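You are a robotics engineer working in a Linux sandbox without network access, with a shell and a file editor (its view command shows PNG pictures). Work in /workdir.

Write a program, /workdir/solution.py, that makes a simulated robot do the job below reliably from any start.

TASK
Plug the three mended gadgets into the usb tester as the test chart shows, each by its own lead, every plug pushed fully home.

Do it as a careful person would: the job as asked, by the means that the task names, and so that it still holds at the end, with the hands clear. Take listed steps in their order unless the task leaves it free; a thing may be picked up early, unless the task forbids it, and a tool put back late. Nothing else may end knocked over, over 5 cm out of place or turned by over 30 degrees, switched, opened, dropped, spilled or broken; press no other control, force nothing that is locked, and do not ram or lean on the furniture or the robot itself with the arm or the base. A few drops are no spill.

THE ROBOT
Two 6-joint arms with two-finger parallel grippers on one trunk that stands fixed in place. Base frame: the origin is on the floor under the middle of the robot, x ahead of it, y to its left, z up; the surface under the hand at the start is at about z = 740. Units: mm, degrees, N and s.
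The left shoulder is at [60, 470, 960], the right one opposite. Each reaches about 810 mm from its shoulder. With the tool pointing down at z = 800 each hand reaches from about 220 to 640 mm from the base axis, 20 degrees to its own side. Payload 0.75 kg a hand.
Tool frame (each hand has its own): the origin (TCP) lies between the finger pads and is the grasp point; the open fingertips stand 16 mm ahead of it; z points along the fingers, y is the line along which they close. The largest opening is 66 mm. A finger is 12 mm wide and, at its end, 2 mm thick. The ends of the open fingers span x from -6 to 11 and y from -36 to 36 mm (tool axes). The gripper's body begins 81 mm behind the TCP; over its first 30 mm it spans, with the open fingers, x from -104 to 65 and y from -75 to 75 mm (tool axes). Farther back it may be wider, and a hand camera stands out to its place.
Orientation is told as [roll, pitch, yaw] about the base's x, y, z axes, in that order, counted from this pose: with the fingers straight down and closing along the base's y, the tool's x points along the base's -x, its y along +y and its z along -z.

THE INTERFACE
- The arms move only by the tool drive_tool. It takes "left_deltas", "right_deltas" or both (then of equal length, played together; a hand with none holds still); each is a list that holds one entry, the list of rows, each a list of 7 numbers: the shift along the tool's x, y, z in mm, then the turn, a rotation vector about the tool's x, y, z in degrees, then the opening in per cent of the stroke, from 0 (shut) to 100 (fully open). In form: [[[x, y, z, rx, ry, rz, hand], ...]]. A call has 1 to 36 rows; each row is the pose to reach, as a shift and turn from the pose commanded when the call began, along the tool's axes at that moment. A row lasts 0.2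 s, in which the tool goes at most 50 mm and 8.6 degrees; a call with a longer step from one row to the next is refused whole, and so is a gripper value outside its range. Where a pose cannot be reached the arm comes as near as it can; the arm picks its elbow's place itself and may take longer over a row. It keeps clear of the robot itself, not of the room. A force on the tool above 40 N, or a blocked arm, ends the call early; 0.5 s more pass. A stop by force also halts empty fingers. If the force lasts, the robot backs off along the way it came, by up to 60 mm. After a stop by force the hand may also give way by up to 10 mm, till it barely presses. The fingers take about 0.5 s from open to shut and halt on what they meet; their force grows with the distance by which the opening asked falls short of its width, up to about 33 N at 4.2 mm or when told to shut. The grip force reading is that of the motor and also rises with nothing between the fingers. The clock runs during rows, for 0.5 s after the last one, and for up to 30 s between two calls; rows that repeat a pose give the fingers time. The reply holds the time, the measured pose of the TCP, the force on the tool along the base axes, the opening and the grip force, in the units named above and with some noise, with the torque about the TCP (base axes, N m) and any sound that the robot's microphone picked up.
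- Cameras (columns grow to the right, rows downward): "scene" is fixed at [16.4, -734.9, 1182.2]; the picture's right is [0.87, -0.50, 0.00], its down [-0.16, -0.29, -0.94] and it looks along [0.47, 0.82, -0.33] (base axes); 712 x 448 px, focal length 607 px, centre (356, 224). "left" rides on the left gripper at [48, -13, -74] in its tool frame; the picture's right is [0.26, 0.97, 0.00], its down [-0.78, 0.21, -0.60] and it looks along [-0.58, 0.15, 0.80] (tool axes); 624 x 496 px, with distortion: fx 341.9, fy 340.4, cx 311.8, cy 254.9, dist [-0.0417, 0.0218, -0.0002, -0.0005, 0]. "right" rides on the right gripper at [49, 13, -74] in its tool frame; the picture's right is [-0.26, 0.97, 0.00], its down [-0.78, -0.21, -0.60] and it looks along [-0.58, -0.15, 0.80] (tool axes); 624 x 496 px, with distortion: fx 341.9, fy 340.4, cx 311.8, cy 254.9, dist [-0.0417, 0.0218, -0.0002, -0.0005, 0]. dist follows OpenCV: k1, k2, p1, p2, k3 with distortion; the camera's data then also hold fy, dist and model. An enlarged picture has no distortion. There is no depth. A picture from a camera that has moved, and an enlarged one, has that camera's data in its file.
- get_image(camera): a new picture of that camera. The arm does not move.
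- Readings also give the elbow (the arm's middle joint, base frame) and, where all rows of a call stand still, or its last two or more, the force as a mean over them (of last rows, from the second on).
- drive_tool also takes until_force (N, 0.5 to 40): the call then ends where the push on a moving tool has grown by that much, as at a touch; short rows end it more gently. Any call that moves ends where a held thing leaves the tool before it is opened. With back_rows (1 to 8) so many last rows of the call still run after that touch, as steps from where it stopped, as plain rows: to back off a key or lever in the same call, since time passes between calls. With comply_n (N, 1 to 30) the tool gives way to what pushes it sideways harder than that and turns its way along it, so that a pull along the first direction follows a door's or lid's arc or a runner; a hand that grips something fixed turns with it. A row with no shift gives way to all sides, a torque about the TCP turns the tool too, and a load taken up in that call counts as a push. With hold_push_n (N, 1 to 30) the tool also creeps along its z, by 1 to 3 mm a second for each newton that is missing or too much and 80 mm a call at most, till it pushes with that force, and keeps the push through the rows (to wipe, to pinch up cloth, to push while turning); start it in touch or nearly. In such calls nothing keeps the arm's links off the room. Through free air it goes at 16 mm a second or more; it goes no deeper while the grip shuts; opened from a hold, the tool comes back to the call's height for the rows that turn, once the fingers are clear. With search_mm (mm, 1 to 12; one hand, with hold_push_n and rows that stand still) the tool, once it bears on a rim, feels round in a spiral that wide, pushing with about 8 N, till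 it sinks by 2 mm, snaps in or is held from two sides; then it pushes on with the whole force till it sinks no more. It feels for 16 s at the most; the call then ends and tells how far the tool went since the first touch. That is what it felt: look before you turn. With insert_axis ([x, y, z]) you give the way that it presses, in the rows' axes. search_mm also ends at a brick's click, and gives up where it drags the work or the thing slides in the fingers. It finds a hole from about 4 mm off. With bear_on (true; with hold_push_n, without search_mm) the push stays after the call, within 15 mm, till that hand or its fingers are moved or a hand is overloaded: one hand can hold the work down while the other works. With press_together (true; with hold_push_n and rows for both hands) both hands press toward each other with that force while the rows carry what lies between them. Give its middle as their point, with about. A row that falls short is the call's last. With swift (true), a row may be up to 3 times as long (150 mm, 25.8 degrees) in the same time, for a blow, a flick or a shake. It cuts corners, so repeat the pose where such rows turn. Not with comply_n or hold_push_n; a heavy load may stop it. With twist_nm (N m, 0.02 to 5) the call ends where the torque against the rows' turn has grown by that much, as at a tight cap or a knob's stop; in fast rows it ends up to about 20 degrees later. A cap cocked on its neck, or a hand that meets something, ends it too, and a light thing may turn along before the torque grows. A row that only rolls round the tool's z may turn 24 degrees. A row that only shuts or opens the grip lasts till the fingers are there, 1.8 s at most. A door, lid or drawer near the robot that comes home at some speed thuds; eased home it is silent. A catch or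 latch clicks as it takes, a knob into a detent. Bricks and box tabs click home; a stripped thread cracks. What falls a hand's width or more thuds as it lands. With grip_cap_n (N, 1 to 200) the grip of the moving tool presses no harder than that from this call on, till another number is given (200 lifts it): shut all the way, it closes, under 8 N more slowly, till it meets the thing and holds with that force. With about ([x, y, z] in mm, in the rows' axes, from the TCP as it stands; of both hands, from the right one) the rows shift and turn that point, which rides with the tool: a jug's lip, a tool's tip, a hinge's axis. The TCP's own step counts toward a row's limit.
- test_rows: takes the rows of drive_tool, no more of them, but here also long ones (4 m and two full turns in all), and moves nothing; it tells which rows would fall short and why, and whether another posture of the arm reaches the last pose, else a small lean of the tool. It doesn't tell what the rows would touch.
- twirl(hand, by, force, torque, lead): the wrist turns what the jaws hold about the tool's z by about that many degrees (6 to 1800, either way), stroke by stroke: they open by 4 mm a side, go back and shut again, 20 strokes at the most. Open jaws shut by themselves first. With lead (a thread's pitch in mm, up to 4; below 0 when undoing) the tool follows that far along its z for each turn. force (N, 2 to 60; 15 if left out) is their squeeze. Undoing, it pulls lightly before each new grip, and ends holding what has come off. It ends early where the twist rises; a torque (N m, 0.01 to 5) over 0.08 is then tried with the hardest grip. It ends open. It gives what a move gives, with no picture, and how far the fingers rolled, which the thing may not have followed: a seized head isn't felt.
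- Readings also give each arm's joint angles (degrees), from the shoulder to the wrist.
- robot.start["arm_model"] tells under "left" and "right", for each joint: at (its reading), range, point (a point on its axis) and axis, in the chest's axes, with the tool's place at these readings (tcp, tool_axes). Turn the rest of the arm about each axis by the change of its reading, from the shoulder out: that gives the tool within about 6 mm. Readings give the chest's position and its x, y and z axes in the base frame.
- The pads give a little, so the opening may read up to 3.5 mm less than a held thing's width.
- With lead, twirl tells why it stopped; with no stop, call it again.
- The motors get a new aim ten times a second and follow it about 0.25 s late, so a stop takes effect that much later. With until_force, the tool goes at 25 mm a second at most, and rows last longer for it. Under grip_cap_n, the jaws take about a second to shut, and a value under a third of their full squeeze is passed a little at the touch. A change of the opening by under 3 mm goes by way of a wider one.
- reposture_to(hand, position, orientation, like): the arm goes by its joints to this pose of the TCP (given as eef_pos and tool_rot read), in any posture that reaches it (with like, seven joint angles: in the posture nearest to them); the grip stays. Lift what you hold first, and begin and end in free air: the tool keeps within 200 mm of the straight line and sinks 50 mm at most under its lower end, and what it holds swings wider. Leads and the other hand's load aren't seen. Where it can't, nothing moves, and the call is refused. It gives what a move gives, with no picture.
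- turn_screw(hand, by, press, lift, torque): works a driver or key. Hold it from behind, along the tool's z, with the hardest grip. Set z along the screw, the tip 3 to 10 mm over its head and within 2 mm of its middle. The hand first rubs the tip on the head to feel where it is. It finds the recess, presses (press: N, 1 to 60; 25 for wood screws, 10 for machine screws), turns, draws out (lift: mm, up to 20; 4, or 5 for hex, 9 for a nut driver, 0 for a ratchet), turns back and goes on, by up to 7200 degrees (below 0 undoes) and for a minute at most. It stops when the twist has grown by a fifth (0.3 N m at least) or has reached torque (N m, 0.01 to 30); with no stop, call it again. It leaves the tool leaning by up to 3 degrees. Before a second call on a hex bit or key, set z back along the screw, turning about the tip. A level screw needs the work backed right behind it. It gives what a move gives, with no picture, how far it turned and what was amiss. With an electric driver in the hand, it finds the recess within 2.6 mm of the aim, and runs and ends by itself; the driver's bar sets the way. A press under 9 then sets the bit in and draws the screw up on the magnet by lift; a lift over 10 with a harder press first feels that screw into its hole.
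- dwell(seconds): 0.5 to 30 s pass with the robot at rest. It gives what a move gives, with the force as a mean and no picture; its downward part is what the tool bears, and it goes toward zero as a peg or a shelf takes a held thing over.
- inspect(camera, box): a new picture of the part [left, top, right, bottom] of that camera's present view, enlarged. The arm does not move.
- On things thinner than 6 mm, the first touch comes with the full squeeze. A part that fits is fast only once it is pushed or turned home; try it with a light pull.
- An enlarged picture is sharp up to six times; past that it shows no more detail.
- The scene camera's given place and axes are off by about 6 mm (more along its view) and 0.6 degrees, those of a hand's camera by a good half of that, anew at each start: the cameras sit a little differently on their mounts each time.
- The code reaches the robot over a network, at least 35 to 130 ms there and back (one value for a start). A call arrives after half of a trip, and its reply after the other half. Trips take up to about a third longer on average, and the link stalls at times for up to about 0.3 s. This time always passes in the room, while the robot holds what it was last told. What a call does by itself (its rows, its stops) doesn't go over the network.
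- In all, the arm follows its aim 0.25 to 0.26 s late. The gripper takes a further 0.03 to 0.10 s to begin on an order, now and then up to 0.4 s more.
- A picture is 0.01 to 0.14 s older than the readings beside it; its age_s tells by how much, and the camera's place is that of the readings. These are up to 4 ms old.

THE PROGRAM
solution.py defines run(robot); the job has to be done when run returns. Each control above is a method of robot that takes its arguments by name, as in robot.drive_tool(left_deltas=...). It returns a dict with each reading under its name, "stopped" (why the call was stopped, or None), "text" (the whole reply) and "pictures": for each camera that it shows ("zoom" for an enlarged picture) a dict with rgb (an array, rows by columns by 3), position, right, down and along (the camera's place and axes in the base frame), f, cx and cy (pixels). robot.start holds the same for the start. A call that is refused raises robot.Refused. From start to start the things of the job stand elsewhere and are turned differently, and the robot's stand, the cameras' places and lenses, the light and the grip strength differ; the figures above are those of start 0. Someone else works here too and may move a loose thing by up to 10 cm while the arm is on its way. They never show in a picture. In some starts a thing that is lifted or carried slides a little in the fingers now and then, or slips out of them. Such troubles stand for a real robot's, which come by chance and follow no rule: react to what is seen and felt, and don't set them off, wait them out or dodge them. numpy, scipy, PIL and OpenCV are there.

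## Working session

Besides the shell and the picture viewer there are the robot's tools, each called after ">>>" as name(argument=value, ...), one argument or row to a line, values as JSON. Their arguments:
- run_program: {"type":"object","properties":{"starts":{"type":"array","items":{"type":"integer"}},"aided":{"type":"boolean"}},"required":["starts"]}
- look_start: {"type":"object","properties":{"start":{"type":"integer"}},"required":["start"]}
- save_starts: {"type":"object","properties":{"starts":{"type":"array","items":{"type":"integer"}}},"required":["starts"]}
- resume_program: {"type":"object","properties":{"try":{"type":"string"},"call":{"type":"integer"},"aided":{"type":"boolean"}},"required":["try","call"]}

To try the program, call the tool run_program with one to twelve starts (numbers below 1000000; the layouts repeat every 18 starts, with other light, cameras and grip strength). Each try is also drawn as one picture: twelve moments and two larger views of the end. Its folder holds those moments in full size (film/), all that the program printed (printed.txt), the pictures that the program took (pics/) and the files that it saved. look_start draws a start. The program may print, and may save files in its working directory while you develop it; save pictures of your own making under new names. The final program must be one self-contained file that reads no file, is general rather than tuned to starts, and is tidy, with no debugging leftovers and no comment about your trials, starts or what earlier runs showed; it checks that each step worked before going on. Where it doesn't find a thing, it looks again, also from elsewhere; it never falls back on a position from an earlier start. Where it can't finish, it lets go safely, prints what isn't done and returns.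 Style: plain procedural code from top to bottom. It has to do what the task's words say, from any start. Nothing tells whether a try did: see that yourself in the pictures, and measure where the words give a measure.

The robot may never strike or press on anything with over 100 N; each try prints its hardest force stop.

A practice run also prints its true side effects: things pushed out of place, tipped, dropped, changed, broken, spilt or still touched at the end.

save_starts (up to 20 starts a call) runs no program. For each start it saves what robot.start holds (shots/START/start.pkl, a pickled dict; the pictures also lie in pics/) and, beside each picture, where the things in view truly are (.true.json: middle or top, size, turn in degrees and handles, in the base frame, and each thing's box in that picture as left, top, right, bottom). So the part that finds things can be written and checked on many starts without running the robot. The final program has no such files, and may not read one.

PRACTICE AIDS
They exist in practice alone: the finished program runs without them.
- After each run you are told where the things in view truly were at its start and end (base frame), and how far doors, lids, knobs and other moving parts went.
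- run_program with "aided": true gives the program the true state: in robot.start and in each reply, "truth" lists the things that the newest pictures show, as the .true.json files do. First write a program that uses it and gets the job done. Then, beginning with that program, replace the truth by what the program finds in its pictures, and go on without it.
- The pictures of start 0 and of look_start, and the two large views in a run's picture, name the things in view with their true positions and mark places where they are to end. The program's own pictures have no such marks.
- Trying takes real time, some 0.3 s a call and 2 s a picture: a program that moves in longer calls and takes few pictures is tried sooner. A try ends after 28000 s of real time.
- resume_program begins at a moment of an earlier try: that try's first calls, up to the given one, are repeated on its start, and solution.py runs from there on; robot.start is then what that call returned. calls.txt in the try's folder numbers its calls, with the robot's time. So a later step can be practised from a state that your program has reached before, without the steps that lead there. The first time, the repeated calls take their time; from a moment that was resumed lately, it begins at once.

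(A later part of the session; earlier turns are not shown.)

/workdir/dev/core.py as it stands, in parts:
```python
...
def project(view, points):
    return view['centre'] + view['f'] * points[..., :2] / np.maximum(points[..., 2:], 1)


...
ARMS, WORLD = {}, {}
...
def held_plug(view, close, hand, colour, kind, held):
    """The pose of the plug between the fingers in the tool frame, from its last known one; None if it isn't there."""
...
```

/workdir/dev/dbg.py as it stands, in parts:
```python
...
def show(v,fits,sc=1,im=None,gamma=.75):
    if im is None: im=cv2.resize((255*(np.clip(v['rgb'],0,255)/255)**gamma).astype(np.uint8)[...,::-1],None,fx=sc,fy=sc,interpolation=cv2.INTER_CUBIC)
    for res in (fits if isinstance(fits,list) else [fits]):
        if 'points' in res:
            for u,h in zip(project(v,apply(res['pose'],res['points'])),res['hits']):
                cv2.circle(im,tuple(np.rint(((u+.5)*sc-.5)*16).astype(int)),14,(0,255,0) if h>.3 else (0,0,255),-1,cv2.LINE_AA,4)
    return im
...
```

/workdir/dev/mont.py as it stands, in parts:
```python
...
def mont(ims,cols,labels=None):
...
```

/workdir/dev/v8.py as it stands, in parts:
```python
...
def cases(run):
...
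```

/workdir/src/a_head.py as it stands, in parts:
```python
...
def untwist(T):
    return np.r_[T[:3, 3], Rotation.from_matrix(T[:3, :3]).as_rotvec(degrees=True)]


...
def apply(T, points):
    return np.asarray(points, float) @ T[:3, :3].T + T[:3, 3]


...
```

```bash
cd /workdir && cat src/e_plan.py src/f_job.py
```

```text
# ---------------------------------------------------------------- choosing a grasp

def grasp_on(kind, pitch, backward=False):
    """The tool's pose in the plug's frame: fingers on the body's sides, leaning back, their ends just off the board."""
    cos, sin = np.cos(np.radians(pitch)), np.sin(np.radians(pitch))
    place = shift(5.5 - 3.3 * cos - 16.4 * sin, 0, 1.5 + 16.4 * cos + max(7.1 * sin, -3.3 * sin) - PLUGS[kind][1] / 2)
    return turn(yaw=180 * backward) @ place @ turn(pitch=-pitch) @ DOWN


def seat(socket):
    """The pose of a plug that is fully home."""
    return shift(FRONT - HALF_BODY, SOCKETS[socket][1], SOCKET_Z)


def hand_is_clear(T, gap, room):
    """Whether fingers, gripper body and camera stay off the devices and their cleats at this tool pose."""
    y = gap / 2
    finger = [(x, y + out * k, z) for x, out, z in ((7, 2, 16), (-3, 2, 16), (12, 12, -10), (-8, 12, -10),
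                                                    (18, 20, -35), (-14, 20, -35), (29, 42, -60), (-18, 42, -60))
              for k in (0, 1)]
    body = [(x, y, -81) for x in (-104, -70, -35, 0, 35, 65) for y in (0, 25, 50, 75)] + [(82, 30, -66), (82, 0, -66)]
    points = apply(T, np.vstack([finger + body, np.array(finger + body) * [1, -1, 1]]))[:, None]
    inside = ((points > WORK['low'] - room) & (points < WORK['high'] + room)).all(2)
    return not inside[:, WORK['material'] != BOARD].any()


def strain(hand, T, gap, room=4):
    """How awkward a tool pose is for an arm: 0 if it is easy, infinite if it can't be taken."""
    arm, distance = ARMS[hand], wrist_distance(hand, T)
    if distance > LONGEST_REACH + 8 - 2 * room or not hand_is_clear(T, gap, room):
        return np.inf
    angles = angles_for(hand, T, angles_for(hand, pose(position=T[:3, 3] + [-80, 0, 50]) @ DOWN, arm['zero']))
    miss = difference(forward(hand, angles + arm['offset'])[0], WORLD['board'] @ T)
    if norm(miss) > 1 or (angles < arm['range'][0] + room).any() or (angles > arm['range'][1] - room).any():
        return np.inf
    return max(0, distance - 545) / 10 + max(0, 20 - angles[4]) / 5


def direct_grasp(socket, P):
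    """The hand and the grasp with which a plug that lies at P goes straight into its socket, or None."""
    kind, best = SOCKETS[socket][2], (np.inf, None)
    for hand in HANDS:
        for pitch in (30, 35, 25, 40, 20):
            G = grasp_on(kind, pitch)
            cost = abs(pitch - 30) / 6 + strain(hand, seat(socket) @ G, PLUGS[kind][0])
            if cost < best[0]:
                best = min(best, (cost + strain(hand, P @ G, OPEN) / 2, (hand, G)), key=lambda option: option[0])
    return best[1]


def crowding(view, P):
    """How much of the place that a plug at P and the fingers round it need is seen to be other than bare board."""
    points = apply(view['board'] @ P, [(x, y, -4) for x in range(-10, 31, 4) for y in range(-20, 21, 4)])
    pixels = project(view, points)
    return (sample(view['free'], pixels) * (1 - sample(view['materials'][..., BOARD], pixels)) + 0.1 *
            (1 - sample(view['free'], pixels))).mean()


def relay(view, colour, socket, P):
    """A hand, a grasp and a place to move a plug to, so that it can be plugged in from there; or None."""
    kind = SOCKETS[socket][2]
    others = [T[:3, 3] for name, T in WORLD['plugs'].items() if name != (colour, kind)]
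    far_end = [T[:3, 3] for name, T in WORLD['plugs'].items() if name[0] == colour and name[1] != kind]
    slack = [max(300, norm(apply(P, [-24, 0, 0]) - end)) for end in far_end]
    places = [lying(kind, x, y, yaw) for x in (-140, -115, -90, -65, -40) for y in range(-220, 221, 20)
              for yaw in (-90, -45, 0, 45, 90)]
    places = [Q for Q in places if norm(Q[:2, 3] - P[:2, 3]) > 15 and all(norm(Q[:3, 3] - o) > 45 for o in others)
              and all(norm(apply(Q, [-24, 0, 0]) - end) <= length for end, length in zip(far_end, slack))]
    places.sort(key=lambda Q: norm(Q[:2, 3] - P[:2, 3]) + abs(heading(inv(P) @ Q)) + 500 * crowding(view, Q))
    grasps = [(strain(hand, P @ G, OPEN) + abs(pitch - 25) / 15 + 2 * backward, hand, G)
              for hand in HANDS for backward in (False, True) for pitch in (30, 15, 0, -15)
              for G in [grasp_on(kind, pitch, backward)]]
    grasps = sorted((g for g in grasps if np.isfinite(g[0])), key=lambda g: g[0])
    for spare in (25, 10):
        takers = [hand for hand in HANDS if wrist_distance(hand, seat(socket) @ grasp_on(kind, 40)) < LONGEST_REACH]
        for _, hand, G in grasps:
            for Q in places:
                near = min(wrist_distance(taker, Q @ grasp_on(kind, 30)) for taker in takers) if takers else np.inf
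                if max(near, wrist_distance(hand, Q @ G)) < LONGEST_REACH - spare \
                        and np.isfinite(strain(hand, Q @ G, OPEN)) and direct_grasp(socket, Q):
                    return hand, G, Q
    return None


# ---------------------------------------------------------------- steps of the job

def kinds_of(colour):
    return [SOCKETS[socket][2] for socket in WORLD['leads'][colour]]


def park(robot, hand):
    goal = inv(WORLD['board']) @ shift(300, 380 if hand == 'left' else -380, 1000) @ DOWN
    if norm(where(hand)[:3, 3] - goal[:3, 3]) > 30:
        move(robot, hand, [shift(z=max(0, 130 - where(hand)[2, 3])) @ where(hand), goal], opening=66)


def go_to(robot, hand, goals, **options):
    """Parks the other hand, then takes this one over the things and through these poses."""
    park(robot, HANDS[hand == 'left'])
    rise = shift(z=max(0, 110 - where(hand)[2, 3])) @ where(hand)
    return move(robot, hand, ([rise] if where(hand)[2, 3] < 95 else []) + goals, **options)


def look_down(robot, x, y, height=130):
    """Looks at a place on the board with the nearer hand and notes the loose plugs in the view."""
    goal = shift(x, y, height) @ DOWN
    hand = min(HANDS, key=lambda h: wrist_distance(h, goal))
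    while wrist_distance(hand, goal) > 560:
        toward = apply(inv(WORLD['board']), ARMS[hand]['points'][1]) - goal[:3, 3]
        goal = shift(*10 * unit(toward[:2])) @ goal
    go_to(robot, hand, [goal], opening=66, rest=1)
    view = look(robot, hand)
    if not ARMS[hand]['calibrated']:
        calibrate_mount(hand, view)
        note('  mount', hand, view['fingers']['share'], ARMS[hand]['mount'][:3, 3] - ARMS[hand]['given mount'][:3, 3])  #DEV
    view['plugs'] = {}
    for colour, sockets in WORLD['leads'].items():
        seated = [seat(s)[:3, 3] for s in sockets if s in WORLD['done']]
        kinds = [SOCKETS[s][2] for s in sockets if s not in WORLD['done']]
        for score, kind, P in plugs_in_view(view, colour, kinds) if kinds else []:
            note('  saw', colour, kind, float(score), brief(P), check(robot, colour, kind))  #DEV
            if (colour, kind) not in view['plugs'] and not any(hides(view, point, P[:3, 3]) for point in seated):
                view['plugs'][colour, kind] = (score, P)
                if score > 0.62:
                    WORLD['plugs'][colour, kind] = P
    return view


def hides(view, front, back):
    eye = inv(view['board'])[:3, 3]
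    return norm(np.cross(unit(back - eye), front - eye)) < 18


def find_plug(robot, colour, kind):
    """Looks for a loose plug, first where it was last seen, then all over the board. Gives the view and its pose."""
    spots = [(x, y) for x in (-50, -125, 15) for y in (170, -170, 0)]
    if (colour, kind) in WORLD['plugs']:
        last = WORLD['plugs'][colour, kind][:2, 3]
        spots = [last] + sorted(spots, key=lambda spot: norm(spot - last))
    best = (0, None, None)
    for count, spot in enumerate(spots):
        view = look_down(robot, *spot)
        if (colour, kind) in view['plugs']:
            best = max(best, (*view['plugs'][colour, kind], view), key=lambda option: option[0])
        if best[0] > 0.62 - 0.03 * count:
            WORLD['plugs'][colour, kind] = best[1]
            return best[2], best[1]
    raise Trouble(f"the {colour} {kind} plug isn't to be seen")


def is_holding(hand, kind):
    return ARMS[hand]['opening'] == 0 and -2.8 < ARMS[hand]['gap'] - PLUGS[kind][0] < 0.8


def see_held(robot, hand, colour, kind, held, also=()):
    """Looks closely at the held plug and at further points. Gives the plug's pose in the tool frame and the view."""
    if not is_holding(hand, kind):
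        raise Trouble(f"the {colour} {kind} plug isn't between the fingers")
    view = look(robot, hand)
    close = look_closely(robot, hand, view, [*apply(where(hand) @ held, [(-25, 0, -3), (23, 0, 3)]), *also])
    seen = held_plug(view, close, hand, colour, kind, held)
    note('  held', ARMS[hand]['gap'], round(close['held']['share'], 2), 'slip', brief(inv(held) @ ARMS[hand]['mount'] @ close['held']['pose']))  #DEV
    if seen is None:
        raise Trouble(f"the {colour} {kind} plug doesn't sit right in the fingers")
    return seen, close


def pick_up(robot, hand, colour, kind, P, G):
    """Grips a plug that lies at P. Gives its pose in the tool frame."""
    go_to(robot, hand, [shift(z=90) @ P @ G, shift(z=50) @ P @ G], opening=OPEN)
    move(robot, hand, [shift(z=22) @ P @ G], speed=10, rest=2)
    bias = 0.5 * difference(shift(z=22) @ P @ G, where(hand))
    view = look(robot, hand)
    poses = around(P, range(-6, 7, 2), range(-12, 13, 4)).reshape(-1, 4, 4)
    score, P = best_plug(view, colour, colour_map(view, colour), kind, poses)
    note('  close', float(score), P is not None and brief(P), check(robot, colour, kind), 'bias', bias)  #DEV
    if score < 0.4:
        raise Trouble(f"the {colour} {kind} plug doesn't lie where it was seen")
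    goal = lying(kind, *P[:2, 3], heading(P)) @ G
    for _ in range(4):
        approach(robot, hand, goal, (0, 0, 14), bias, 5)
        miss = difference(where(hand), goal)
        note('  down', miss, apply(inv(P), where(hand)[:3, 3]) - G[:3, 3])  #DEV
        if abs(miss[2]) < 1.2 and norm(miss[:2]) < 2.2:
            break
        bias = np.clip(bias - 0.8 * miss, -9, 9)
    grip(robot, hand, 0)
    held = inv(G) @ shift((G @ inv(where(hand)) @ P)[0, 3], 0, -miss[2])
    held = see_held(robot, hand, colour, kind, held)[0]
    note('  gripped', brief(G @ held))  #DEV
    return held


def carry(robot, hand, kind, held, goals):
    """Lifts the held plug and takes it over the other leads through these poses of the plug."""
    now = where(hand) @ held
    over = [shift(min(0, -30 - T[0, 3]), 0, CARRY_Z - T[2, 3]) @ T for T in (now @ shift(-8), goals[0])]
    move(robot, hand, [T @ inv(held) for T in over + goals], speed=20)
    if not is_holding(hand, kind):
        raise Trouble('the plug slipped out of the fingers')
    look(robot, hand)


def let_go(robot, hand):
    grip(robot, hand, ARMS[hand]['gap'] + 13)
    move(robot, hand, [where(hand) @ shift(z=-12), shift(-10, 0, 45) @ where(hand)], speed=12)


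def put_down(robot, hand, kind, held, Q):
    carry(robot, hand, kind, held, [shift(z=25) @ Q])
    move(robot, hand, [Q @ inv(held)], speed=5, rest=2)
    let_go(robot, hand)


def push_force(reading, hand):
    return -np.dot(reading.get(hand + '_mean force', reading[hand + '_contact_force']), WORLD['board'][:3, 0])


def push_home(robot, hand, tip, length, friction):
    """Pushes step by step till the plug snaps in, slides off or won't go on. Tells whether it snapped."""
    begin, WORLD['sounds'] = (where(hand) @ tip)[:3, 3], ''
    for _ in range(16):
        reading = drive(robot, hand, [shift(*2.5 * WORLD['board'][:3, 0]) @ ARMS[hand]['command']], speed=1.3, rest=2)
        at = (where(hand) @ tip)[:3, 3]
        depth, aside = at[0] - FRONT - PLAY, norm(at[1:] - begin[1:])
        note('  push', at, round(push_force(reading, hand) - friction, 1), reading.get('heard'))  #DEV
        if 'snap' in WORLD['sounds']:
            return True
        if push_force(reading, hand) - friction > np.clip(9 + 3 * depth, 9, 20) or depth > length + 6 \
                or aside > 3 + max(depth, 0):
            return False
    return False


def plug_in(robot, hand, colour, socket, held):
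    """Aims the held plug at its socket by the hand's camera, feels for the mouth and pushes the plug home."""
    kind = SOCKETS[socket][2]
    length = PLUGS[kind][2]
    mouth, to_tip, bias = seat(socket) @ shift(HALF_BODY), shift(HALF_BODY + length), np.zeros(6)
    carry(robot, hand, kind, held, [seat(socket) @ shift(-length - 34)])
    for aside in ((0, 0), (0, 0), (0, 0.8), (0, -0.8), (0, 0)):
        for _ in range(3):
            before = shift(-15) @ mouth @ inv(held @ to_tip)
            approach(robot, hand, before, (-15, 0, 0), bias, 3)
            miss = difference(where(hand), before)
            bias -= miss
            if norm(miss[1:3]) < 2:
                break
        held, close = see_held(robot, hand, colour, kind, held, apply(mouth, [(0, 0, 4)]))
        mouth, tip = socket_in_view(close, socket), held @ to_tip
        note('  standoff', socket, 'mouth', mouth[:3, 3] - seat(socket)[:3, 3] - [14, 0, 0], round(close['hole']['share'], 2), 'bias', bias, 'tip', brief(inv(mouth) @ where(hand) @ tip))  #DEV
        if np.isinf(strain(hand, seat(socket) @ inv(held), PLUGS[kind][0], room=0.5)):
            raise Trouble(f'the {colour} {kind} plug has slid too far in the fingers')
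        aim = shift(0, *aside) @ mouth
        for _ in range(5):
            reading = approach(robot, hand, shift(3) @ aim @ inv(tip), (-16, 0, 0), bias, 3)
            by_reading = difference(where(hand) @ tip, aim)  #DEV
            look(robot, hand)
            miss = difference(where(hand) @ tip, aim)
            note('  poke', miss, by_reading[:3], round(push_force(reading, hand), 1))  #DEV
            if miss[0] > 3.5 or abs(miss[1:3]).max() < 0.8:
                break
            bias[1:] -= 0.8 * miss[1:]
        snapped = push_home(robot, hand, tip, length, push_force(reading, hand))
        relax(robot, hand)
        if snapped:
            return let_go(robot, hand)
    raise Trouble(f"the {colour} {kind} plug doesn't go into its socket")


def free_hands(robot):
    """After a trouble: lays down what a hand still holds, well clear of the devices, and opens it."""
    for hand in HANDS:
        if ARMS[hand]['opening'] == 0:
            tool = where(hand)
            if ARMS[hand]['gap'] > 3 and tool[2, 3] > 28:
                back = shift(min(0, -50 - tool[0, 3])) @ tool
                move(robot, hand, [back, shift(z=21 - tool[2, 3]) @ back], speed=10, rest=2)
            let_go(robot, hand)


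def connect(robot, colour, socket):
    kind = SOCKETS[socket][2]
    for _ in range(7):
        try:
            free_hands(robot)
            view, P = find_plug(robot, colour, kind)
            P = lying(kind, *P[:2, 3], heading(P))
            direct = direct_grasp(socket, P)
            if direct:
                hand, G = direct
                note('DIRECT', colour, socket, hand, brief(G @ DOWN)[4], wrist_distance(hand, P @ G), wrist_distance(hand, seat(socket) @ G))  #DEV
                plug_in(robot, hand, colour, socket, pick_up(robot, hand, colour, kind, P, G))
                WORLD['done'].add(socket)
                WORLD['plugs'][colour, kind] = seat(socket)
                note('DONE', colour, socket, robot.last['t'])  #DEV
                return
            plan = relay(view, colour, socket, P)
            if not plan:
                raise Trouble(f'no hand reaches the {colour} {kind} plug')
            hand, G, Q = plan
            note('RELAY', colour, socket, hand, brief(G @ DOWN), brief(Q))  #DEV
            put_down(robot, hand, kind, pick_up(robot, hand, colour, kind, P, G), Q)
            WORLD['plugs'][colour, kind] = Q
        except Trouble as trouble:
            print(f'{colour} lead to {socket}: {trouble}')
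            note('TROUBLE', trouble)  #DEV


def run(robot):
    set_up_arms(robot.start)
    WORLD.update(plugs={}, done=set(), sounds='',
                 leads={'black': ('zapper', 'port B'), 'orange': ('battery', 'port C'), 'white': ('night light', 'port A')})
    find_board(robot, robot.start['pictures']['scene'])
    for hand in HANDS:
        locate_hand(hand, hand_view(hand, robot.start['pictures'][hand]))
    for y in (150, -150):
        look_down(robot, -90, y, 150)
    for colour, sockets in WORLD['leads'].items():
        for socket in sockets:
            connect(robot, colour, socket)
    free_hands(robot)
    for y in (170, 0, -170):  #DEV
        look_down(robot, -20, y, 130)  #DEV
    for hand in HANDS:
        park(robot, hand)
    print('done:', len(WORLD['done']))
```

```bash
cd /workdir && cat dev/hook.py dev/dbg.py dev/pokes.py dev/v8.py dev/sumlog.sh; ls dev; ls runs/009_start0 runs/009_start0/pics | head -40; du -sh runs; df -h /workdir | tail -1
```

```text
# ---- development hooks
import pickle, time, copy, traceback
np.set_printoptions(suppress=True, linewidth=220, precision=2)
LOG = []
_f = open('log.txt', 'w')
def note(*a):
    print(f'[{len(LOG)}]', *[round(x, 2) if isinstance(x, float) else x for x in a], file=_f, flush=True)
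def state():
    return copy.deepcopy({'arms': ARMS, 'world': {k: v for k, v in WORLD.items()}})
class Proxy:
    def __init__(s, robot): s.robot = robot; s.start = robot.start; s.Refused = robot.Refused; s.truth = robot.start.get('truth'); s.last = robot.start; s.B = None
    def __getattr__(s, name):
        def call(**kw):
            before = state()
            r = getattr(s.robot, name)(**kw)
            q = dict(r); q['pictures'] = {k: {a: b for a, b in p.items() if a != 'rgb'} for k, p in r.get('pictures', {}).items()}
            LOG.append((name, kw, q, before))
            if r.get('truth'): s.truth = r['truth']
            if 'left_eef_pos' in r: s.last = r
            if r.get('stopped') or r.get('heard', 'snap') != 'snap': note('TEXT', r.get('stopped'), r.get('heard'))
            return r
        return call
def dump(robot):
    pickle.dump({'start': robot.start, 'log': LOG}, open('log.pkl', 'wb'))
def true_thing(robot, name):
    t = [t for t in robot.truth if t['name'] == name]
    return t[0] if t else None
def true_board(robot):
    b = [t for t in robot.start['truth'] if t['name'] == 'brown work board'][0]
    return shift(*b['centre'][:2], 752) @ turn(yaw=b['yaw'] + 90)
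def brief(T):
    return np.r_[T[:3, 3], Rotation.from_matrix(T[:3, :3]).as_euler('xyz', degrees=True)]
def status(robot, hand, goal=None, tag=''):
    r = robot.last
    note(tag, 'at', brief(where(hand) @ DOWN), 'miss', difference(where(hand), goal) if goal is not None else '', 'F', r[hand + '_contact_force'], 'gap', r[hand + '_finger_gap'], r[hand + '_finger_force'], 't', r['t'])
def zoom_at(robot, hand, view, point, z):
    u, v = project(view, np.array(point))
    w, h = 312 / z, 248 / z
    u, v = np.clip(u, w, 624 - w), np.clip(v, h, 496 - h)
    return make_view(robot.inspect(camera=hand, box=[int(u - w), int(v - h), int(u + w), int(v + h)])['pictures']['zoom'])
def check(robot, colour, kind):
    t = true_thing(robot, f'{colour} {kind} plug') if robot.truth else None
    if not t: return ''
    b = true_thing(robot, 'brown work board')
    if b: robot.B = shift(*b['centre'][:2], 752) @ turn(yaw=b['yaw'] + 90)
    return f"truth {apply(inv(robot.B), t['centre']).round(0)} {(t['yaw'] + 90 - heading(robot.B) + 180) % 360 - 180:.0f} tilt {t['tilt']} {t['foot_top_z']}"
def dev_zoom(robot, hand, view, held):
    if ZOOMS: zoom_at(robot, hand, view, apply(inv(ARMS[hand]['mount']) @ held, [0, 0, 0]), 3)
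ZOOMS = False
trial = run
def run(robot):
    robot = Proxy(robot); t0 = time.time(); c0 = time.process_time()
    try: trial(robot)
    except Exception: note(traceback.format_exc()); print(traceback.format_exc())
    note('END', robot.last['t'], time.time() - t0, time.process_time() - c0)
    dump(robot)
import sys,pickle,json,time,glob; sys.path.insert(0,'/workdir/dev')
import core; from core import *
from mont import mont
np.set_printoptions(suppress=True,linewidth=200,precision=2)
def show(v,fits,sc=1,im=None,gamma=.75):
    if im is None: im=cv2.resize((255*(np.clip(v['rgb'],0,255)/255)**gamma).astype(np.uint8)[...,::-1],None,fx=sc,fy=sc,interpolation=cv2.INTER_CUBIC)
    for res in (fits if isinstance(fits,list) else [fits]):
        if 'points' in res:
            for u,h in zip(project(v,apply(res['pose'],res['points'])),res['hits']):
                cv2.circle(im,tuple(np.rint(((u+.5)*sc-.5)*16).astype(int)),14,(0,255,0) if h>.3 else (0,0,255),-1,cv2.LINE_AA,4)
    return im
def truth_board(T):
    b=[t for t in T if t['name']=='brown work board'][0]
    return shift(*b['centre'][:2],752)@turn(yaw=b['yaw']+90)
from PIL import Image
def load(run):
    run='/workdir/runs/'+run if not run.startswith('/') else run
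    D=pickle.load(open(run+'/log.pkl','rb'))
    files=sorted(f for f in glob.glob(run+'/pics/*.png') if not f.split('/')[-1].startswith('000'))
    k=0
    for name,kw,r,st in D['log']:
        for cam,p in r['pictures'].items():
            assert files[k].endswith(cam+'.png'),(files[k],cam); p['file']=files[k]; k+=1
    return D['start'],D['log']
def view_of(p):
    return make_view(dict(p,rgb=np.array(Image.open(p['file']).convert('RGB'))))
def restore(st):
    import copy
    ARMS.clear(); ARMS.update(copy.deepcopy(st['arms'])); WORLD.clear(); WORLD.update(copy.deepcopy(st['world']))
def plot(series,size=(420,300),title=''):
    im=np.full((size[1],size[0],3),255,np.uint8); A=np.vstack(series); lo,hi=A.min(0),A.max(0); hi=hi+1e-6
    px=lambda P: np.rint(np.c_[30+(P[:,0]-lo[0])/(hi[0]-lo[0])*(size[0]-40),size[1]-20-(P[:,1]-lo[1])/(hi[1]-lo[1])*(size[1]-35)]).astype(int)
    z=px(np.zeros((1,2)))[0]; cv2.line(im,(0,z[1]),(size[0],z[1]),(200,)*3); cv2.line(im,(z[0],0),(z[0],size[1]),(200,)*3)
    for k,S in enumerate(series):
        c=[(255,0,0),(0,140,0),(0,0,255),(0,150,200),(200,0,200),(0,0,0)][k%6]; P=px(np.array(S)); cv2.polylines(im,[P.astype(np.int32)],False,c,1,cv2.LINE_AA)
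        for p in P: cv2.circle(im,tuple(map(int,p)),2,c,-1)
    cv2.putText(im,f'{title} x {lo[0]:.2f}..{hi[0]:.2f} y {lo[1]:.2f}..{hi[1]:.2f}',(5,12),0,.42,(0,0,0)); return im
def grid(ims,cols): return np.vstack([np.hstack(ims[i:i+cols]) for i in range(0,len(ims),cols)])
import re,sys,glob,numpy as np
Y={'port A':114.3,'port B':62.05,'port C':9.8,'night light':228.2,'zapper':-104.9,'battery':-225.9}
num=lambda s:[float(x) for x in s.split()]
for run in sys.argv[1:]:
    P=[]
    def flush():
        global P
        if P:
            ok='snap' in P[-1][2]; tr=' '.join(f'({p[0][0]-55:.1f} {p[0][1]-Y[sock]-my:.1f} {p[0][2]-33.5-mz:.1f}|{p[1]:.0f})' for p in P[:4])
            print(run[4:],sock[-7:].ljust(7),hand[0],'OK ' if ok else 'NO ',np_,'poke %.1f %.1f %.1f'%tuple(pk[:3]),tr,'max',max(p[1] for p in P),len(P))
        P=[]
    for l in open(f'runs/{run}/log.txt'):
        if m:=re.search(r'push \[(.*)\] (\S+) (\S+)',l): P.append((num(m[1]),float(m[2]),m[3])); continue
        flush()
        if m:=re.search(r'DIRECT \w+ (.*) (left|right)',l): sock,hand=m[1],m[2]
        if m:=re.search(r'standoff .* mouth \[(.*?)\]',l): mx,my,mz=num(m[1]); np_=0
        if m:=re.search(r'poke \[(.*?)\]',l): pk=num(m[1]); np_+=1
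from dbg import *
import re
NAME={'zapper':'black round','port B':'black usb','battery':'orange small','port C':'orange usb','night light':'white small','port A':'white usb'}
def cases(run):
    st,log=load(run)
    for l in open(f'runs/{run}/log.txt'):
        m=re.match(r'\[(\d+)\] (DIRECT|RELAY) \w+ (.*) (left|right) (.*)',l)
        if m:
            sock,hand=m[3],m[4]; colour,kind=NAME[sock].split()
            if m[2]=='DIRECT': G=grasp_on(kind,-float(m[5].split()[0]))
            else: b=[float(x) for x in m[5][1:m[5].index(']')].split()]; G=shift(*b[:3])@turn(*b[3:])@DOWN
            last=inv(G)
        m=re.match(r'\[(\d+)\]   held .* slip \[(.*)\]',l)
        if m:
            n=int(m[1]); restore(log[n][3]); c=view_of(log[n-1][2]['pictures']['zoom']); v=view_of(log[n-2][2]['pictures'][hand])
            c['board']=inv(where(hand)@ARMS[hand]['mount']); t=None
            for j in range(n,max(0,n-6),-1):
                t=t or [t for t in log[j-1][2].get('truth',[]) if t['name']==NAME[sock]+' plug']
            yield dict(run=run,n=n,sock=sock,hand=hand,colour=colour,kind=kind,G=G,c=c,v=v,truth=t and t[0],z=(where(hand)@inv(G))[2,3])
if __name__=='__main__':
    ims=[]
    for run in sys.argv[2:]:
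        for k in cases(run):
            if sys.argv[1] not in k['sock']+k['colour']: continue
            c=k['c']; h=held_plug(k['v'],c,k['hand'],k['colour'],k['kind'],inv(k['G'])); f=c['held']
            print(run,k['n'],k['hand'],untwist(k['G']@ARMS[k['hand']]['mount']@f['pose']).round(1),round(f['share'],2),round(f['count']))
            u=np.rint(project(c,f['pose'][:3,3])).astype(int); im=np.pad(show(c,f),((200,200),(200,200),(0,0)))
            ims.append(im[u[1]+40:u[1]+400,u[0]+50:u[0]+350][::-1,::-1])
    cv2.imwrite('v/a.png',mont(ims[:18],6))
#!/bin/bash
# compact view of a run's log
for r in "$@"; do echo "== $r"; grep -v -E "  look (left|right)|  saw " runs/$r/log.txt | sed 's/  */ /g; s/ tilt 90//; s/\[ /[/g; s/ \]/]/g' | cut -c1-190; done
base0.py
col.py
core.py
dbg.py
e1.py
e2.py
e3.py
hook.py
mont.py
pokes.py
poses.pkl
sumlog.sh
t1.py
t10.py
t11.py
t12.py
t13.py
t14.py
t15.py
t16.py
t17.py
t2.py
t3.py
t4.py
t5.py
t6.py
t7.py
t8.py
t9.py
u1.py
u2.py
u3.py
u4.py
u5.py
u6.py
u7.py
u8.py
v1.py
v2.py
v3.py
v4.py
v5.py
v6.py
v7.py
v8.py
vis0.py
x1.py
x2.py
x3.py
runs/009_start0:
calls.txt
film
film.png
log.pkl
log.txt
pics
printed.txt
solution.py

runs/009_start0/pics:
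000_left.json
000_left.png
000_right.json
000_right.png
000_scene.json
000_scene.png
004_left.json
004_left.png
008_right.json
008_right.png
011_right.json
011_right.png
015_right.json
015_right.png
019_right.json
019_right.png
020_zoom.json
020_zoom.png
023_right.json
023_right.png
025_right.json
025_right.png
026_zoom.json
026_zoom.png
029_right.json
029_right.png
032_right.json
032_right.png
046_left.json
322M	runs
/dev/vda        252G  1.8G   80G   3% /
```

```bash
cd /workdir && python3 dev/pokes.py runs/009_start* 2>&1 | head -80
```

```text
Traceback (most recent call last):
  File "/workdir/dev/pokes.py", line 12, in <module>
    for l in open(f'runs/{run}/log.txt'):
             ~~~~^^^^^^^^^^^^^^^^^^^^^^^
FileNotFoundError: [Errno 2] No such file or directory: 'runs/runs/009_start0/log.txt'
```

View /workdir/start0/pics/000_scene.png

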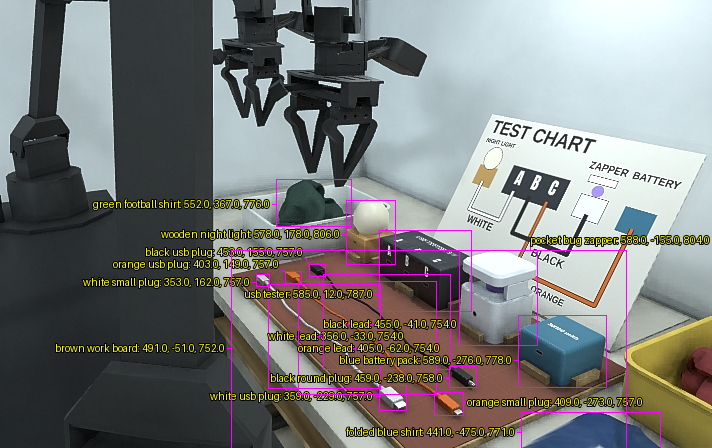

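```bash
cd /workdir && python3 dev/pokes.py 008_start1 008_start4 009_start0 009_start14 009_start2 009_start5 2>&1 | head -80; ls runs/009_start0/pics | tail -8
```

```text
Traceback (most recent call last):
  File "/workdir/dev/pokes.py", line 13, in <module>
    if m:=re.search(r'push \[(.*)\] (\S+) (\S+)',l): P.append((num(m[1]),float(m[2]),m[3])); continue
                                                                         ~~~~~^^^^^^
ValueError: could not convert string to float: '[-7.59,'
249_left.json
249_left.png
261_left.json
261_left.png
264_right.json
264_right.png
266_right.json
266_right.png
```

```bash
cd /workdir && python3 dev/pokes.py 009_start0 009_start14 009_start2 009_start5 2>&1 | head -80; dev/sumlog.sh 009_start0 | head -150
```

```text
start0 zapper  r OK  2 poke 0.8 -0.6 0.0 (1.8 -0.6 -0.5|2) (3.3 0.2 -0.7|4) (4.9 0.4 -0.6|6) (6.1 0.6 -0.8|9) max 9.4 5
start0 port B  l NO  3 poke 2.2 -0.6 -0.2 (1.4 -1.4 -0.8|2) (1.3 -3.4 -2.4|5) max 4.6 2
start0 port B  l OK  1 poke 2.5 -0.2 -0.4 (1.2 -0.7 -0.6|0) (1.6 -0.9 -0.8|6) (2.1 -1.2 -0.8|9) (5.4 -1.0 -0.9|8) max 11.4 6
start0 battery r OK  3 poke 1.3 0.5 0.5 (1.1 0.5 -0.1|2) (2.3 0.4 -0.2|5) (5.4 0.1 -0.1|5) max 5.3 3
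start0 port C  r OK  4 poke 0.8 0.5 -0.0 (1.0 0.5 -0.6|2) (2.5 0.2 -0.4|6) (4.1 -0.1 -0.9|8) (5.5 0.2 -0.9|11) max 11.6 6
start0 t light l OK  4 poke 0.6 -0.4 -0.2 (-0.1 -1.2 -0.5|3) (1.1 -1.5 -0.4|4) (2.0 -2.0 -0.6|7) (3.6 -2.1 -0.4|8) max 8.5 5
start0 port A  l OK  2 poke 0.7 -0.6 -0.2 (0.6 -1.6 -0.7|1) (1.3 -2.0 -0.7|4) (2.4 -1.9 -0.6|6) (3.8 -2.0 -0.6|8) max 11.0 6
start14 zapper  r OK  1 poke 1.4 -0.1 -0.1 (1.9 1.0 -0.5|1) (3.2 1.1 -0.5|4) (4.3 1.3 -0.4|5) (5.7 1.0 -0.5|8) max 8.5 6
start14 port B  l OK  3 poke 2.5 0.0 0.2 (2.0 -0.2 -0.3|2) (2.0 -0.3 -0.5|6) (4.5 0.7 -0.6|8) (5.5 0.7 -0.6|9) max 11.2 6
start14 battery r OK  2 poke -0.1 -0.2 0.6 (0.5 0.7 -0.0|3) (1.6 0.8 -0.1|5) (2.0 0.8 -0.2|6) (4.6 0.7 -0.3|7) max 7.0 4
start14 port C  l OK  2 poke 0.9 -0.6 0.1 (0.5 -0.8 -0.6|2) (0.8 -0.7 -0.6|5) (2.7 -0.8 -0.7|6) (3.4 -1.1 -0.7|8) max 9.1 6
start14 t light l OK  4 poke 0.5 0.7 0.4 (0.5 0.5 -0.2|2) (1.9 -0.0 -0.4|6) (4.6 -0.4 -0.3|5) max 5.5 3
start14 port A  l OK  2 poke 1.1 -0.6 -0.2 (1.0 -0.2 -0.8|1) (2.0 -0.3 -1.0|4) (3.1 -0.4 -1.1|6) (5.0 -0.3 -1.6|6) max 10.3 5
start2 zapper  r OK  1 poke 1.9 0.2 -0.1 (2.5 0.1 -0.5|2) (3.5 0.7 -0.4|4) (4.8 0.7 -0.5|4) (5.8 0.9 -0.4|7) max 8.9 6
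start2 port B  l NO  1 poke 2.1 -0.7 -0.6 (1.8 -0.7 -1.4|2) (2.1 -0.6 -2.7|4) (2.0 -0.8 -3.2|6) (1.2 -2.4 -3.9|8) max 7.8 4
start2 port B  l NO  1 poke 2.5 -0.5 -0.8 (2.0 -0.5 -1.1|2) (2.0 -0.5 -1.2|4) (2.4 -0.6 -1.5|7) (2.4 -0.8 -3.5|9) max 8.7 5
start2 port B  l NO  3 poke 2.5 -0.4 0.7 (2.3 -0.6 1.1|0) (2.2 -0.7 -0.6|3) (2.4 -0.9 -0.8|6) (2.6 -1.0 -0.8|7) max 16.0 7
start2 port B  l NO  2 poke 1.5 -0.2 0.5 (1.6 -0.6 -0.8|2) (1.7 -0.8 -1.0|5) (1.8 -0.9 -1.1|7) (1.9 -1.0 -1.3|10) max 11.8 5
start2 port B  l NO  2 poke 1.4 -0.4 -0.2 (1.2 -0.9 -0.7|2) (1.4 -0.9 -0.8|4) (1.5 -1.1 -0.9|7) (1.5 -1.2 -1.1|9) max 11.8 5
start2 port B  r OK  1 poke 0.8 0.7 0.0 (0.9 1.3 -0.3|2) (1.9 1.4 -0.6|4) (2.6 1.3 -0.5|6) (3.0 1.5 -0.5|7) max 12.1 8
start2 battery r OK  2 poke 1.0 0.2 0.4 (1.9 0.8 0.1|3) (2.9 0.6 -0.1|5) (5.6 0.4 0.1|4) max 5.3 3
start2 port C  r OK  1 poke 0.4 0.6 0.4 (1.5 1.2 0.2|2) (2.0 1.0 0.1|5) (2.7 1.3 0.1|7) (4.0 0.6 0.0|7) max 11.6 7
start2 t light l OK  4 poke 0.3 0.2 -0.6 (-0.2 -0.3 -0.9|2) (0.8 -0.9 -1.2|4) (1.5 -1.4 -1.2|5) (2.2 -1.4 -1.2|9) max 8.8 5
start2 port A  l OK  2 poke 0.3 -0.5 -0.4 (0.3 -1.1 -0.8|1) (0.7 -1.3 -0.8|5) (1.4 -1.6 -1.0|7) (2.9 -1.0 -0.9|8) max 11.5 7
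start5 zapper  r OK  1 poke 1.4 0.3 0.1 (2.3 0.6 -0.1|2) (3.7 0.6 0.0|4) (4.8 0.7 -0.3|6) (5.9 0.7 -0.2|9) max 8.8 5
start5 port B  r OK  3 poke 1.5 0.4 0.3 (1.5 0.3 0.1|2) (2.1 0.5 0.3|4) (3.6 0.6 0.2|6) (4.6 1.0 0.1|8) max 12.8 7
start5 battery r OK  1 poke 0.4 0.3 0.1 (1.2 0.5 0.0|2) (2.3 0.5 0.0|5) (3.1 0.0 0.0|6) (6.8 0.1 -0.1|6) max 6.5 4
start5 port C  r OK  3 poke 0.9 0.4 0.6 (1.4 0.6 0.2|2) (2.0 0.7 0.1|6) (3.2 0.3 0.2|7) (4.5 0.3 0.1|8) max 11.1 6
start5 t light l NO  2 poke 0.1 -0.5 -0.2 (-0.0 -1.8 0.2|4) (0.7 -1.8 0.0|6) (1.5 -1.9 -0.1|10) max 10.4 3
start5 t light l OK  2 poke 0.8 0.6 0.5 (0.3 -0.7 0.9|3) (1.4 -1.4 0.7|6) (1.9 -1.6 0.7|8) (3.8 -1.9 0.7|8) max 8.1 4
start5 port A  l OK  2 poke 0.8 -0.5 -0.3 (1.3 -1.1 -0.1|5) (2.4 -0.9 -0.1|6) (3.3 -1.1 0.0|8) (4.8 -0.9 -0.3|10) max 10.0 5
== 009_start0
[3] mount left 0.9004714 [-6.74 0.68 6.2]
[6] mount right 0.93942934 [-0.17 0.1 3.57]
[8] DIRECT black zapper right -30.0 525.56 488.13
[11] close 0.66 [-36.14 -186.78 5.92 -0.01 0.09 -90.03] truth [-35. -186. 6.] -90 [752.0, 764.0] bias [0.22 0.33 0.54 -0.08 -0.34 0.15]
[12] down [-1.25 -0.91 0.03 -0.05 0.31 -0.14] [0.88 -1.26 0.1]
[15] held 11.0 0.26 slip [1.65 -0.33 -1.24 -0.38 -0.88 0.42]
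[15] gripped [1.54 -0.33 -1.27 -0.38 -0.88 0.42]
[20] held 11.0 0.3 slip [-0.69 0.12 0.17 0.31 -3.93 -0.35]
[20] standoff zapper mouth [-0.43 -0.18 -0.] 0.99 bias [2.18 -0.08 1.29 -0.02 -0.49 0.31] tip [-17.04 0.86 0.86 0.32 -3.63 -0.5]
[22] poke [0.68 2.46 -1.16 0.04 -0.18 0.49] [0.61 1.89 -1.9] 7.1
[24] poke [0.82 -0.57 0.02 -0.07 0.17 0.05] [0.51 -0.86 -0.68] 7.4
[25] push [56.76 -105.73 32.98] 2.2 None
[26] push [58.34 -104.9 32.82] 4.0 None
[27] push [59.9 -104.67 32.87] 6.5 None
[28] push [61.15 -104.44 32.66] 9.4 None
[29] push [64.44 -104.28 32.85] 7.7 snap
[32] DONE black zapper 70.8
[35] DIRECT black port B left -30.0 569.02 580.55
[38] close 0.85 [-35.68 207.36 5.31 -0.16 -0.13 89.58] truth [-34. 207. 5.] 90 [752.0, 763.0] bias [0.43 -0.55 0.45 -0.17 -0.29 -0.13]
[39] down [0.87 -0.6 1.79 -0.36 -0.01 0.2] [-0.56 -0.92 1.99]
[40] down [1.3 -1.4 0.06 -0.16 -0.18 -0.21] [-1.36 -1.35 0.26]
[43] held 15.0 0.31 slip [-0.26 0.4 -0.42 -0.32 -3.03 -0.81]
[43] gripped [0.81 0.4 -0.48 -0.32 -3.03 -0.81]
[49] held 15.0 0.29 slip [0.09 0.22 -0.11 0.14 -0.25 1.16]
[49] standoff port B mouth [-0.52 0.01 0.] 0.87 bias [2.79 0.21 2.03 -0.35 -0.23 -0.25] tip [-14.94 2.04 1.16 -0.01 -0.75 0.99]
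[51] poke [2.27 -0.9 -0.69 0.07 0.65 -0.18] [3.07 -2.69 -1.01] 12.7
[53] poke [2.15 -0.81 1.26 0.22 -0.25 0.16] [1.64 -1.26 1.01] 12.5
[55] poke [2.17 -0.58 -0.24 -0.39 0.28 -0.04] [1.32 -0.36 -0.82] 11.8
[56] push [56.42 60.69 32.75] 1.5 None
[57] push [56.31 58.69 31.05] 4.6 None
[63] held 15.0 0.29 slip [-0.05 0.06 -0.27 0.13 5.46 0.14]
[63] standoff port B mouth [-0.79 -0.07 0.03] 0.99 bias [1.7 0.85 2.71 -0.36 -0.44 -0.32] tip [-12.82 -0.06 -2.39 0.18 5.35 0.44]
[65] poke [2.46 -0.23 -0.37 0.49 0.05 0.32] [1.19 -1.8 -0.69] 9.4
[66] push [56.25 61.28 32.89] 0.1 None
[67] push [56.64 61.08 32.73] 5.6 None
[68] push [57.06 60.75 32.71] 9.0 None
[69] push [60.39 60.99 32.66] 8.5 None
[70] push [62.96 60.13 32.8] 11.4 None
[71] push [66.12 60.17 32.78] 9.0 snap
[74] DONE black port B 166.8
[77] DIRECT orange battery right -30.0 464.33 420.93
[80] close 0.61 [-86.52 -222.14 4.94 0.02 -0.03 -90.34] truth [-86. -221. 5.] -90 [752.0, 762.0] bias [0.96 -0.4 0.14 -0.11 -0.23 0.08]
[81] down [2.43 -0.23 1.68 0.28 -0.23 -0.07] [0.22 2.43 1.74]
[82] down [-2.11 -0.98 -2.05 -0.24 0.45 0.02] [1. -2.1 -1.99]
[83] down [0.32 0.8 1.49 0.28 -0.15 0.17] [-0.8 0.32 1.55]
[84] down [1.4 1.48 0.06 0.17 -0.32 -0.12] [-1.48 1.4 0.13]
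[87] held 11.9 0.3 slip [0. -0.03 -0.1 0.59 0.01 0.11]
[87] gripped [1.31 -0.03 -0.17 0.59 0.01 0.11]
[93] held 11.8 0.3 slip [0.08 -0.02 0.01 0.16 0.37 -0.33]
[93] standoff battery mouth [-0.46 -0.13 -0.04] 0.98 bias [3.92 -1.66 2.88 -0.57 -0.57 0.06] tip [-13.58 0.12 -1.06 0.23 0.12 -0.26]
[95] poke [-0.36 1.01 0.6 -0.38 0.38 0.02] [-0.3 0.27 -0.32] 9.9
[97] poke [1.59 1.08 0.53 -0.13 -0. -0.14] [1.53 0.95 -0.14] 14.2
[99] poke [1.34 0.54 0.54 -0.08 0.03 0.07] [0.9 0.13 0.23] 11.9
[100] push [56.12 -225.49 33.41] 1.8 None
[101] push [57.28 -225.65 33.21] 5.2 None
[102] push [60.4 -225.95 33.31] 5.3 snap
[105] DONE orange battery 239.6
[108] DIRECT orange port C right -40.0 533.02 548.83
[112] close 0.84 [-90.93 129.03 5.47 -0.1 0.21 86.22] truth [-89. 129. 5.] 86 [752.0, 763.0] bias [-0.4 1.01 1.33 0.16 0.01 -0.04]
[113] down [-0.49 -0.33 -1.35 -0.36 0.55 0.12] [-0.41 0.45 -1.35]
[114] down [1.75 0.3 0.24 0. -0.08 -0.39] [0.37 -1.74 0.24]
[117] held 15.0 0.28 slip [0.7 -0.49 -0.56 -0.69 -0.86 -0.46]
[117] gripped [-0.87 -0.49 -0.8 -0.69 -0.86 -0.46]
[122] held 14.9 0.37 slip [-0.82 -0.05 -0.09 -0.8 0.76 0.21]
[122] standoff port C mouth [-0.05 -0.74 0.12] 0.99 bias [0.81 -0.01 1.83 0.29 -0.24 0.01] tip [-13.97 1.43 -1.68 -0.96 0.88 0.15]
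[124] poke [1. 0.89 -0.42 -0.07 -0.24 0.2] [0.79 0.41 -1.3] 7.9
[126] poke [1. 0.92 -0.85 -0.04 0.64 -0.19] [0.76 0.63 -1.45] 8.8
[128] poke [0.72 -1.59 -0.58 -0.03 -0.02 -0.04] [0.36 -2.03 -0.93] 7.6
[130] poke [0.79 0.54 -0.04 -0.11 0.13 0.23] [0.54 0.05 -0.64] 7.6
[131] push [55.98 9.54 33.04] 2.4 None
[132] push [57.54 9.3 33.18] 6.1 None
[133] push [59.11 8.97 32.73] 7.6 None
[134] push [60.55 9.29 32.72] 10.8 None
[135] push [62.71 9.35 32.76] 11.2 None
[136] push [64.78 9.22 32.61] 11.6 snap
[139] DONE orange port C 346.7
[142] DIRECT white night light left -30.0 498.29 460.28
[145] close 0.85 [-136.8 217.05 5.13 -0.19 0.05 89.74] truth [-135. 215. 5.] 90 [752.0, 762.0] bias [0.3 -0.01 -0.66 0.02 0. 0.01]
[146] down [-0.77 0.68 -0.49 0.05 0.27 0.04] [0.67 0.73 -0.61]
[149] held 12.0 0.34 slip [-1.77 -0.08 0.7 -0.2 0.68 -0.01]
[149] gripped [-2.61 -0.08 1.19 -0.2 0.68 -0.01]
[155] held 12.0 0.32 slip [0.04 -0.05 -0.01 0.05 0.03 0.2]
[155] standoff night light mouth [-0.58 0.44 -0.01] 0.9 bias [2.88 0.84 1.02 0.17 -0.24 -0.14] tip [-13.3 0.35 1.86 0.11 -0.55 0.26]
[157] poke [0.45 -1.18 0.38 0.18 0.28 -0.24] [-0.14 -1.65 -0.26] 9.0
[159] poke [-0.16 0.6 -2.63 0.12 0.35 0.52] [-0.43 0.47 -2.9] 11.5
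[161] poke [-0.02 -1.01 0.58 -0.1 0.06 -0.4] [-1.19 -1.17 0.13] 7.9
[163] poke [0.58 -0.42 -0.16 0.16 0.03 -0.12] [-0.24 -0.75 -0.57] 9.1
[164] push [54.91 227.47 33.04] 3.1 None
[165] push [56.07 227.09 33.07] 4.0 None
[166] push [57.01 226.64 32.92] 6.9 None
[167] push [58.58 226.52 33.05] 7.6 None
[168] push [60.66 226.27 32.84] 8.5 snap
[171] DONE white night light 412.9
[174] RELAY white port A right [-5.56 0. 13.75 0. -30. 0.] [-115. -40. 5.5 0. 0. -45.]
[177] close 0.77 [-134.55 -87.55 5.6 0.05 -0.27 -96.37] truth [-134. -87. 5.] -97 [752.0, 763.0] bias [-1.11 0.22 -0.44 0.04 -0.07 0.04]
[178] down [1.22 0.68 0.52 0.44 -0.08 -0.34] [-0.74 1.15 0.45]
[181] held 14.7 0.3 slip [0.11 -0.06 0.08 0.02 -0.11 0.17]
[181] gripped [0.63 -0.06 -0.44 0.02 -0.11 0.17]
[188] DIRECT white port A left -30.0 538.7 540.11
[192] close 0.81 [-114. -42.25 5.66 -0.12 -0.34 -51.75] truth [-113. -42. 5.] -52 [752.0, 763.0] bias [-0.11 -2.67 2.8 -0.67 -0.17 -0.14]
[193] down [0.56 -4.25 4.22 -0.88 -0.48 -0.3] [3.79 -2.23 4.07]
[194] down [-1.6 2.72 -1.58 0.86 0.35 0.13] [-3.06 0.4 -1.69]
[195] down [0.44 0.96 -1.57 0.22 0.06 -0.01] [-0.41 0.91 -1.69]
[196] down [0.67 0.05 -1.28 -0.05 0.08 -0.01] [0.45 0.53 -1.41]
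[199] held 14.8 0.33 slip [0.62 -0.04 -0.04 -0.09 0.05 -0.22]
[199] gripped [-0.21 -0.04 1.24 -0.09 0.05 -0.22]
[204] held 14.8 0.34 slip [-0.14 -0.01 0.02 0.05 0.17 -0.12]
[204] standoff port A mouth [-0.26 -0.17 0.03] 0.85 bias [1.86 0.48 1.74 -0.27 -0.56 -0.44] tip [-16.12 0.82 -1.79 0.28 0.51 0.21]
[206] poke [0.91 -1.04 0.78 -0.03 -0.39 -0.43] [0.8 -2.33 0.16] 9.4
[208] poke [0.68 -0.61 -0.2 -0.07 0.28 0.07] [0.28 -1.1 -0.56] 9.6
[209] push [55.59 112.49 32.8] 1.2 None
[210] push [56.28 112.12 32.8] 4.2 None
[211] push [57.39 112.27 32.97] 5.8 None
[212] push [58.78 112.08 32.93] 7.6 None
[213] push [60.94 112.09 32.87] 8.2 None
[214] push [63.22 111.75 32.69] 11.0 snap
[217] DONE white port A 525.3
[225] END 540.6 808.92 114.81
```

```bash
cd /workdir && cat > dev/w1.py <<'E'
from v8 import *
ims=[]
for run in sys.argv[2:]:
    for k in cases(run):
        if sys.argv[1] not in k['sock']+k['colour']: continue
        c=k['c']
        if k['z']<20: continue
        h=held_plug(k['v'],c,k['hand'],k['colour'],k['kind'],inv(k['G'])); f=c['held']
        print(run,k['n'],k['hand'],untwist(k['G']@ARMS[k['hand']]['mount']@f['pose']).round(1),round(f['share'],2),round(f['count']))
        u=np.rint(project(c,apply(f['pose'],[14,0,0]))*3).astype(int); im=np.pad(show(c,f,3),((400,400),(400,400),(0,0)))
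        ims.append(im[u[1]+400-200:u[1]+400+200,u[0]+400-270:u[0]+400+270][::-1,::-1])
cv2.imwrite('v/a.png',mont(ims[:9],3))
E
python3 dev/w1.py "port B" 009_start0 009_start2 009_start14
```

```text
009_start0 49 left [ 0.5  0.5 -0.3  0.1 -2.9  0.5] 0.3 71
009_start0 63 left [-0.8  0.2  0.4 -0.2  3.4  0.3] 0.31 70
009_start2 46 left [-1.6  0.3 -1.1 -0.  -0.5  0.7] 0.31 70
009_start2 56 left [-1.4  0.2 -1.3 -0.  -0.1  0.3] 0.31 70
009_start2 67 left [-1.5  0.3 -1.2  0.  -0.1  0.5] 0.31 71
009_start2 84 left [-1.2  0.5 -1.5  0.4  0.2  1.7] 0.34 77
009_start2 97 left [-1.2  0.5 -1.5  0.4 -0.1  1.6] 0.32 73
009_start2 129 right [ 0.4 -0.3 -0.   0.   0.1  0.7] 0.31 76
009_start14 50 left [-2.   0.3 -1.2 -0.1 -1.1  0.8] 0.3 70
```

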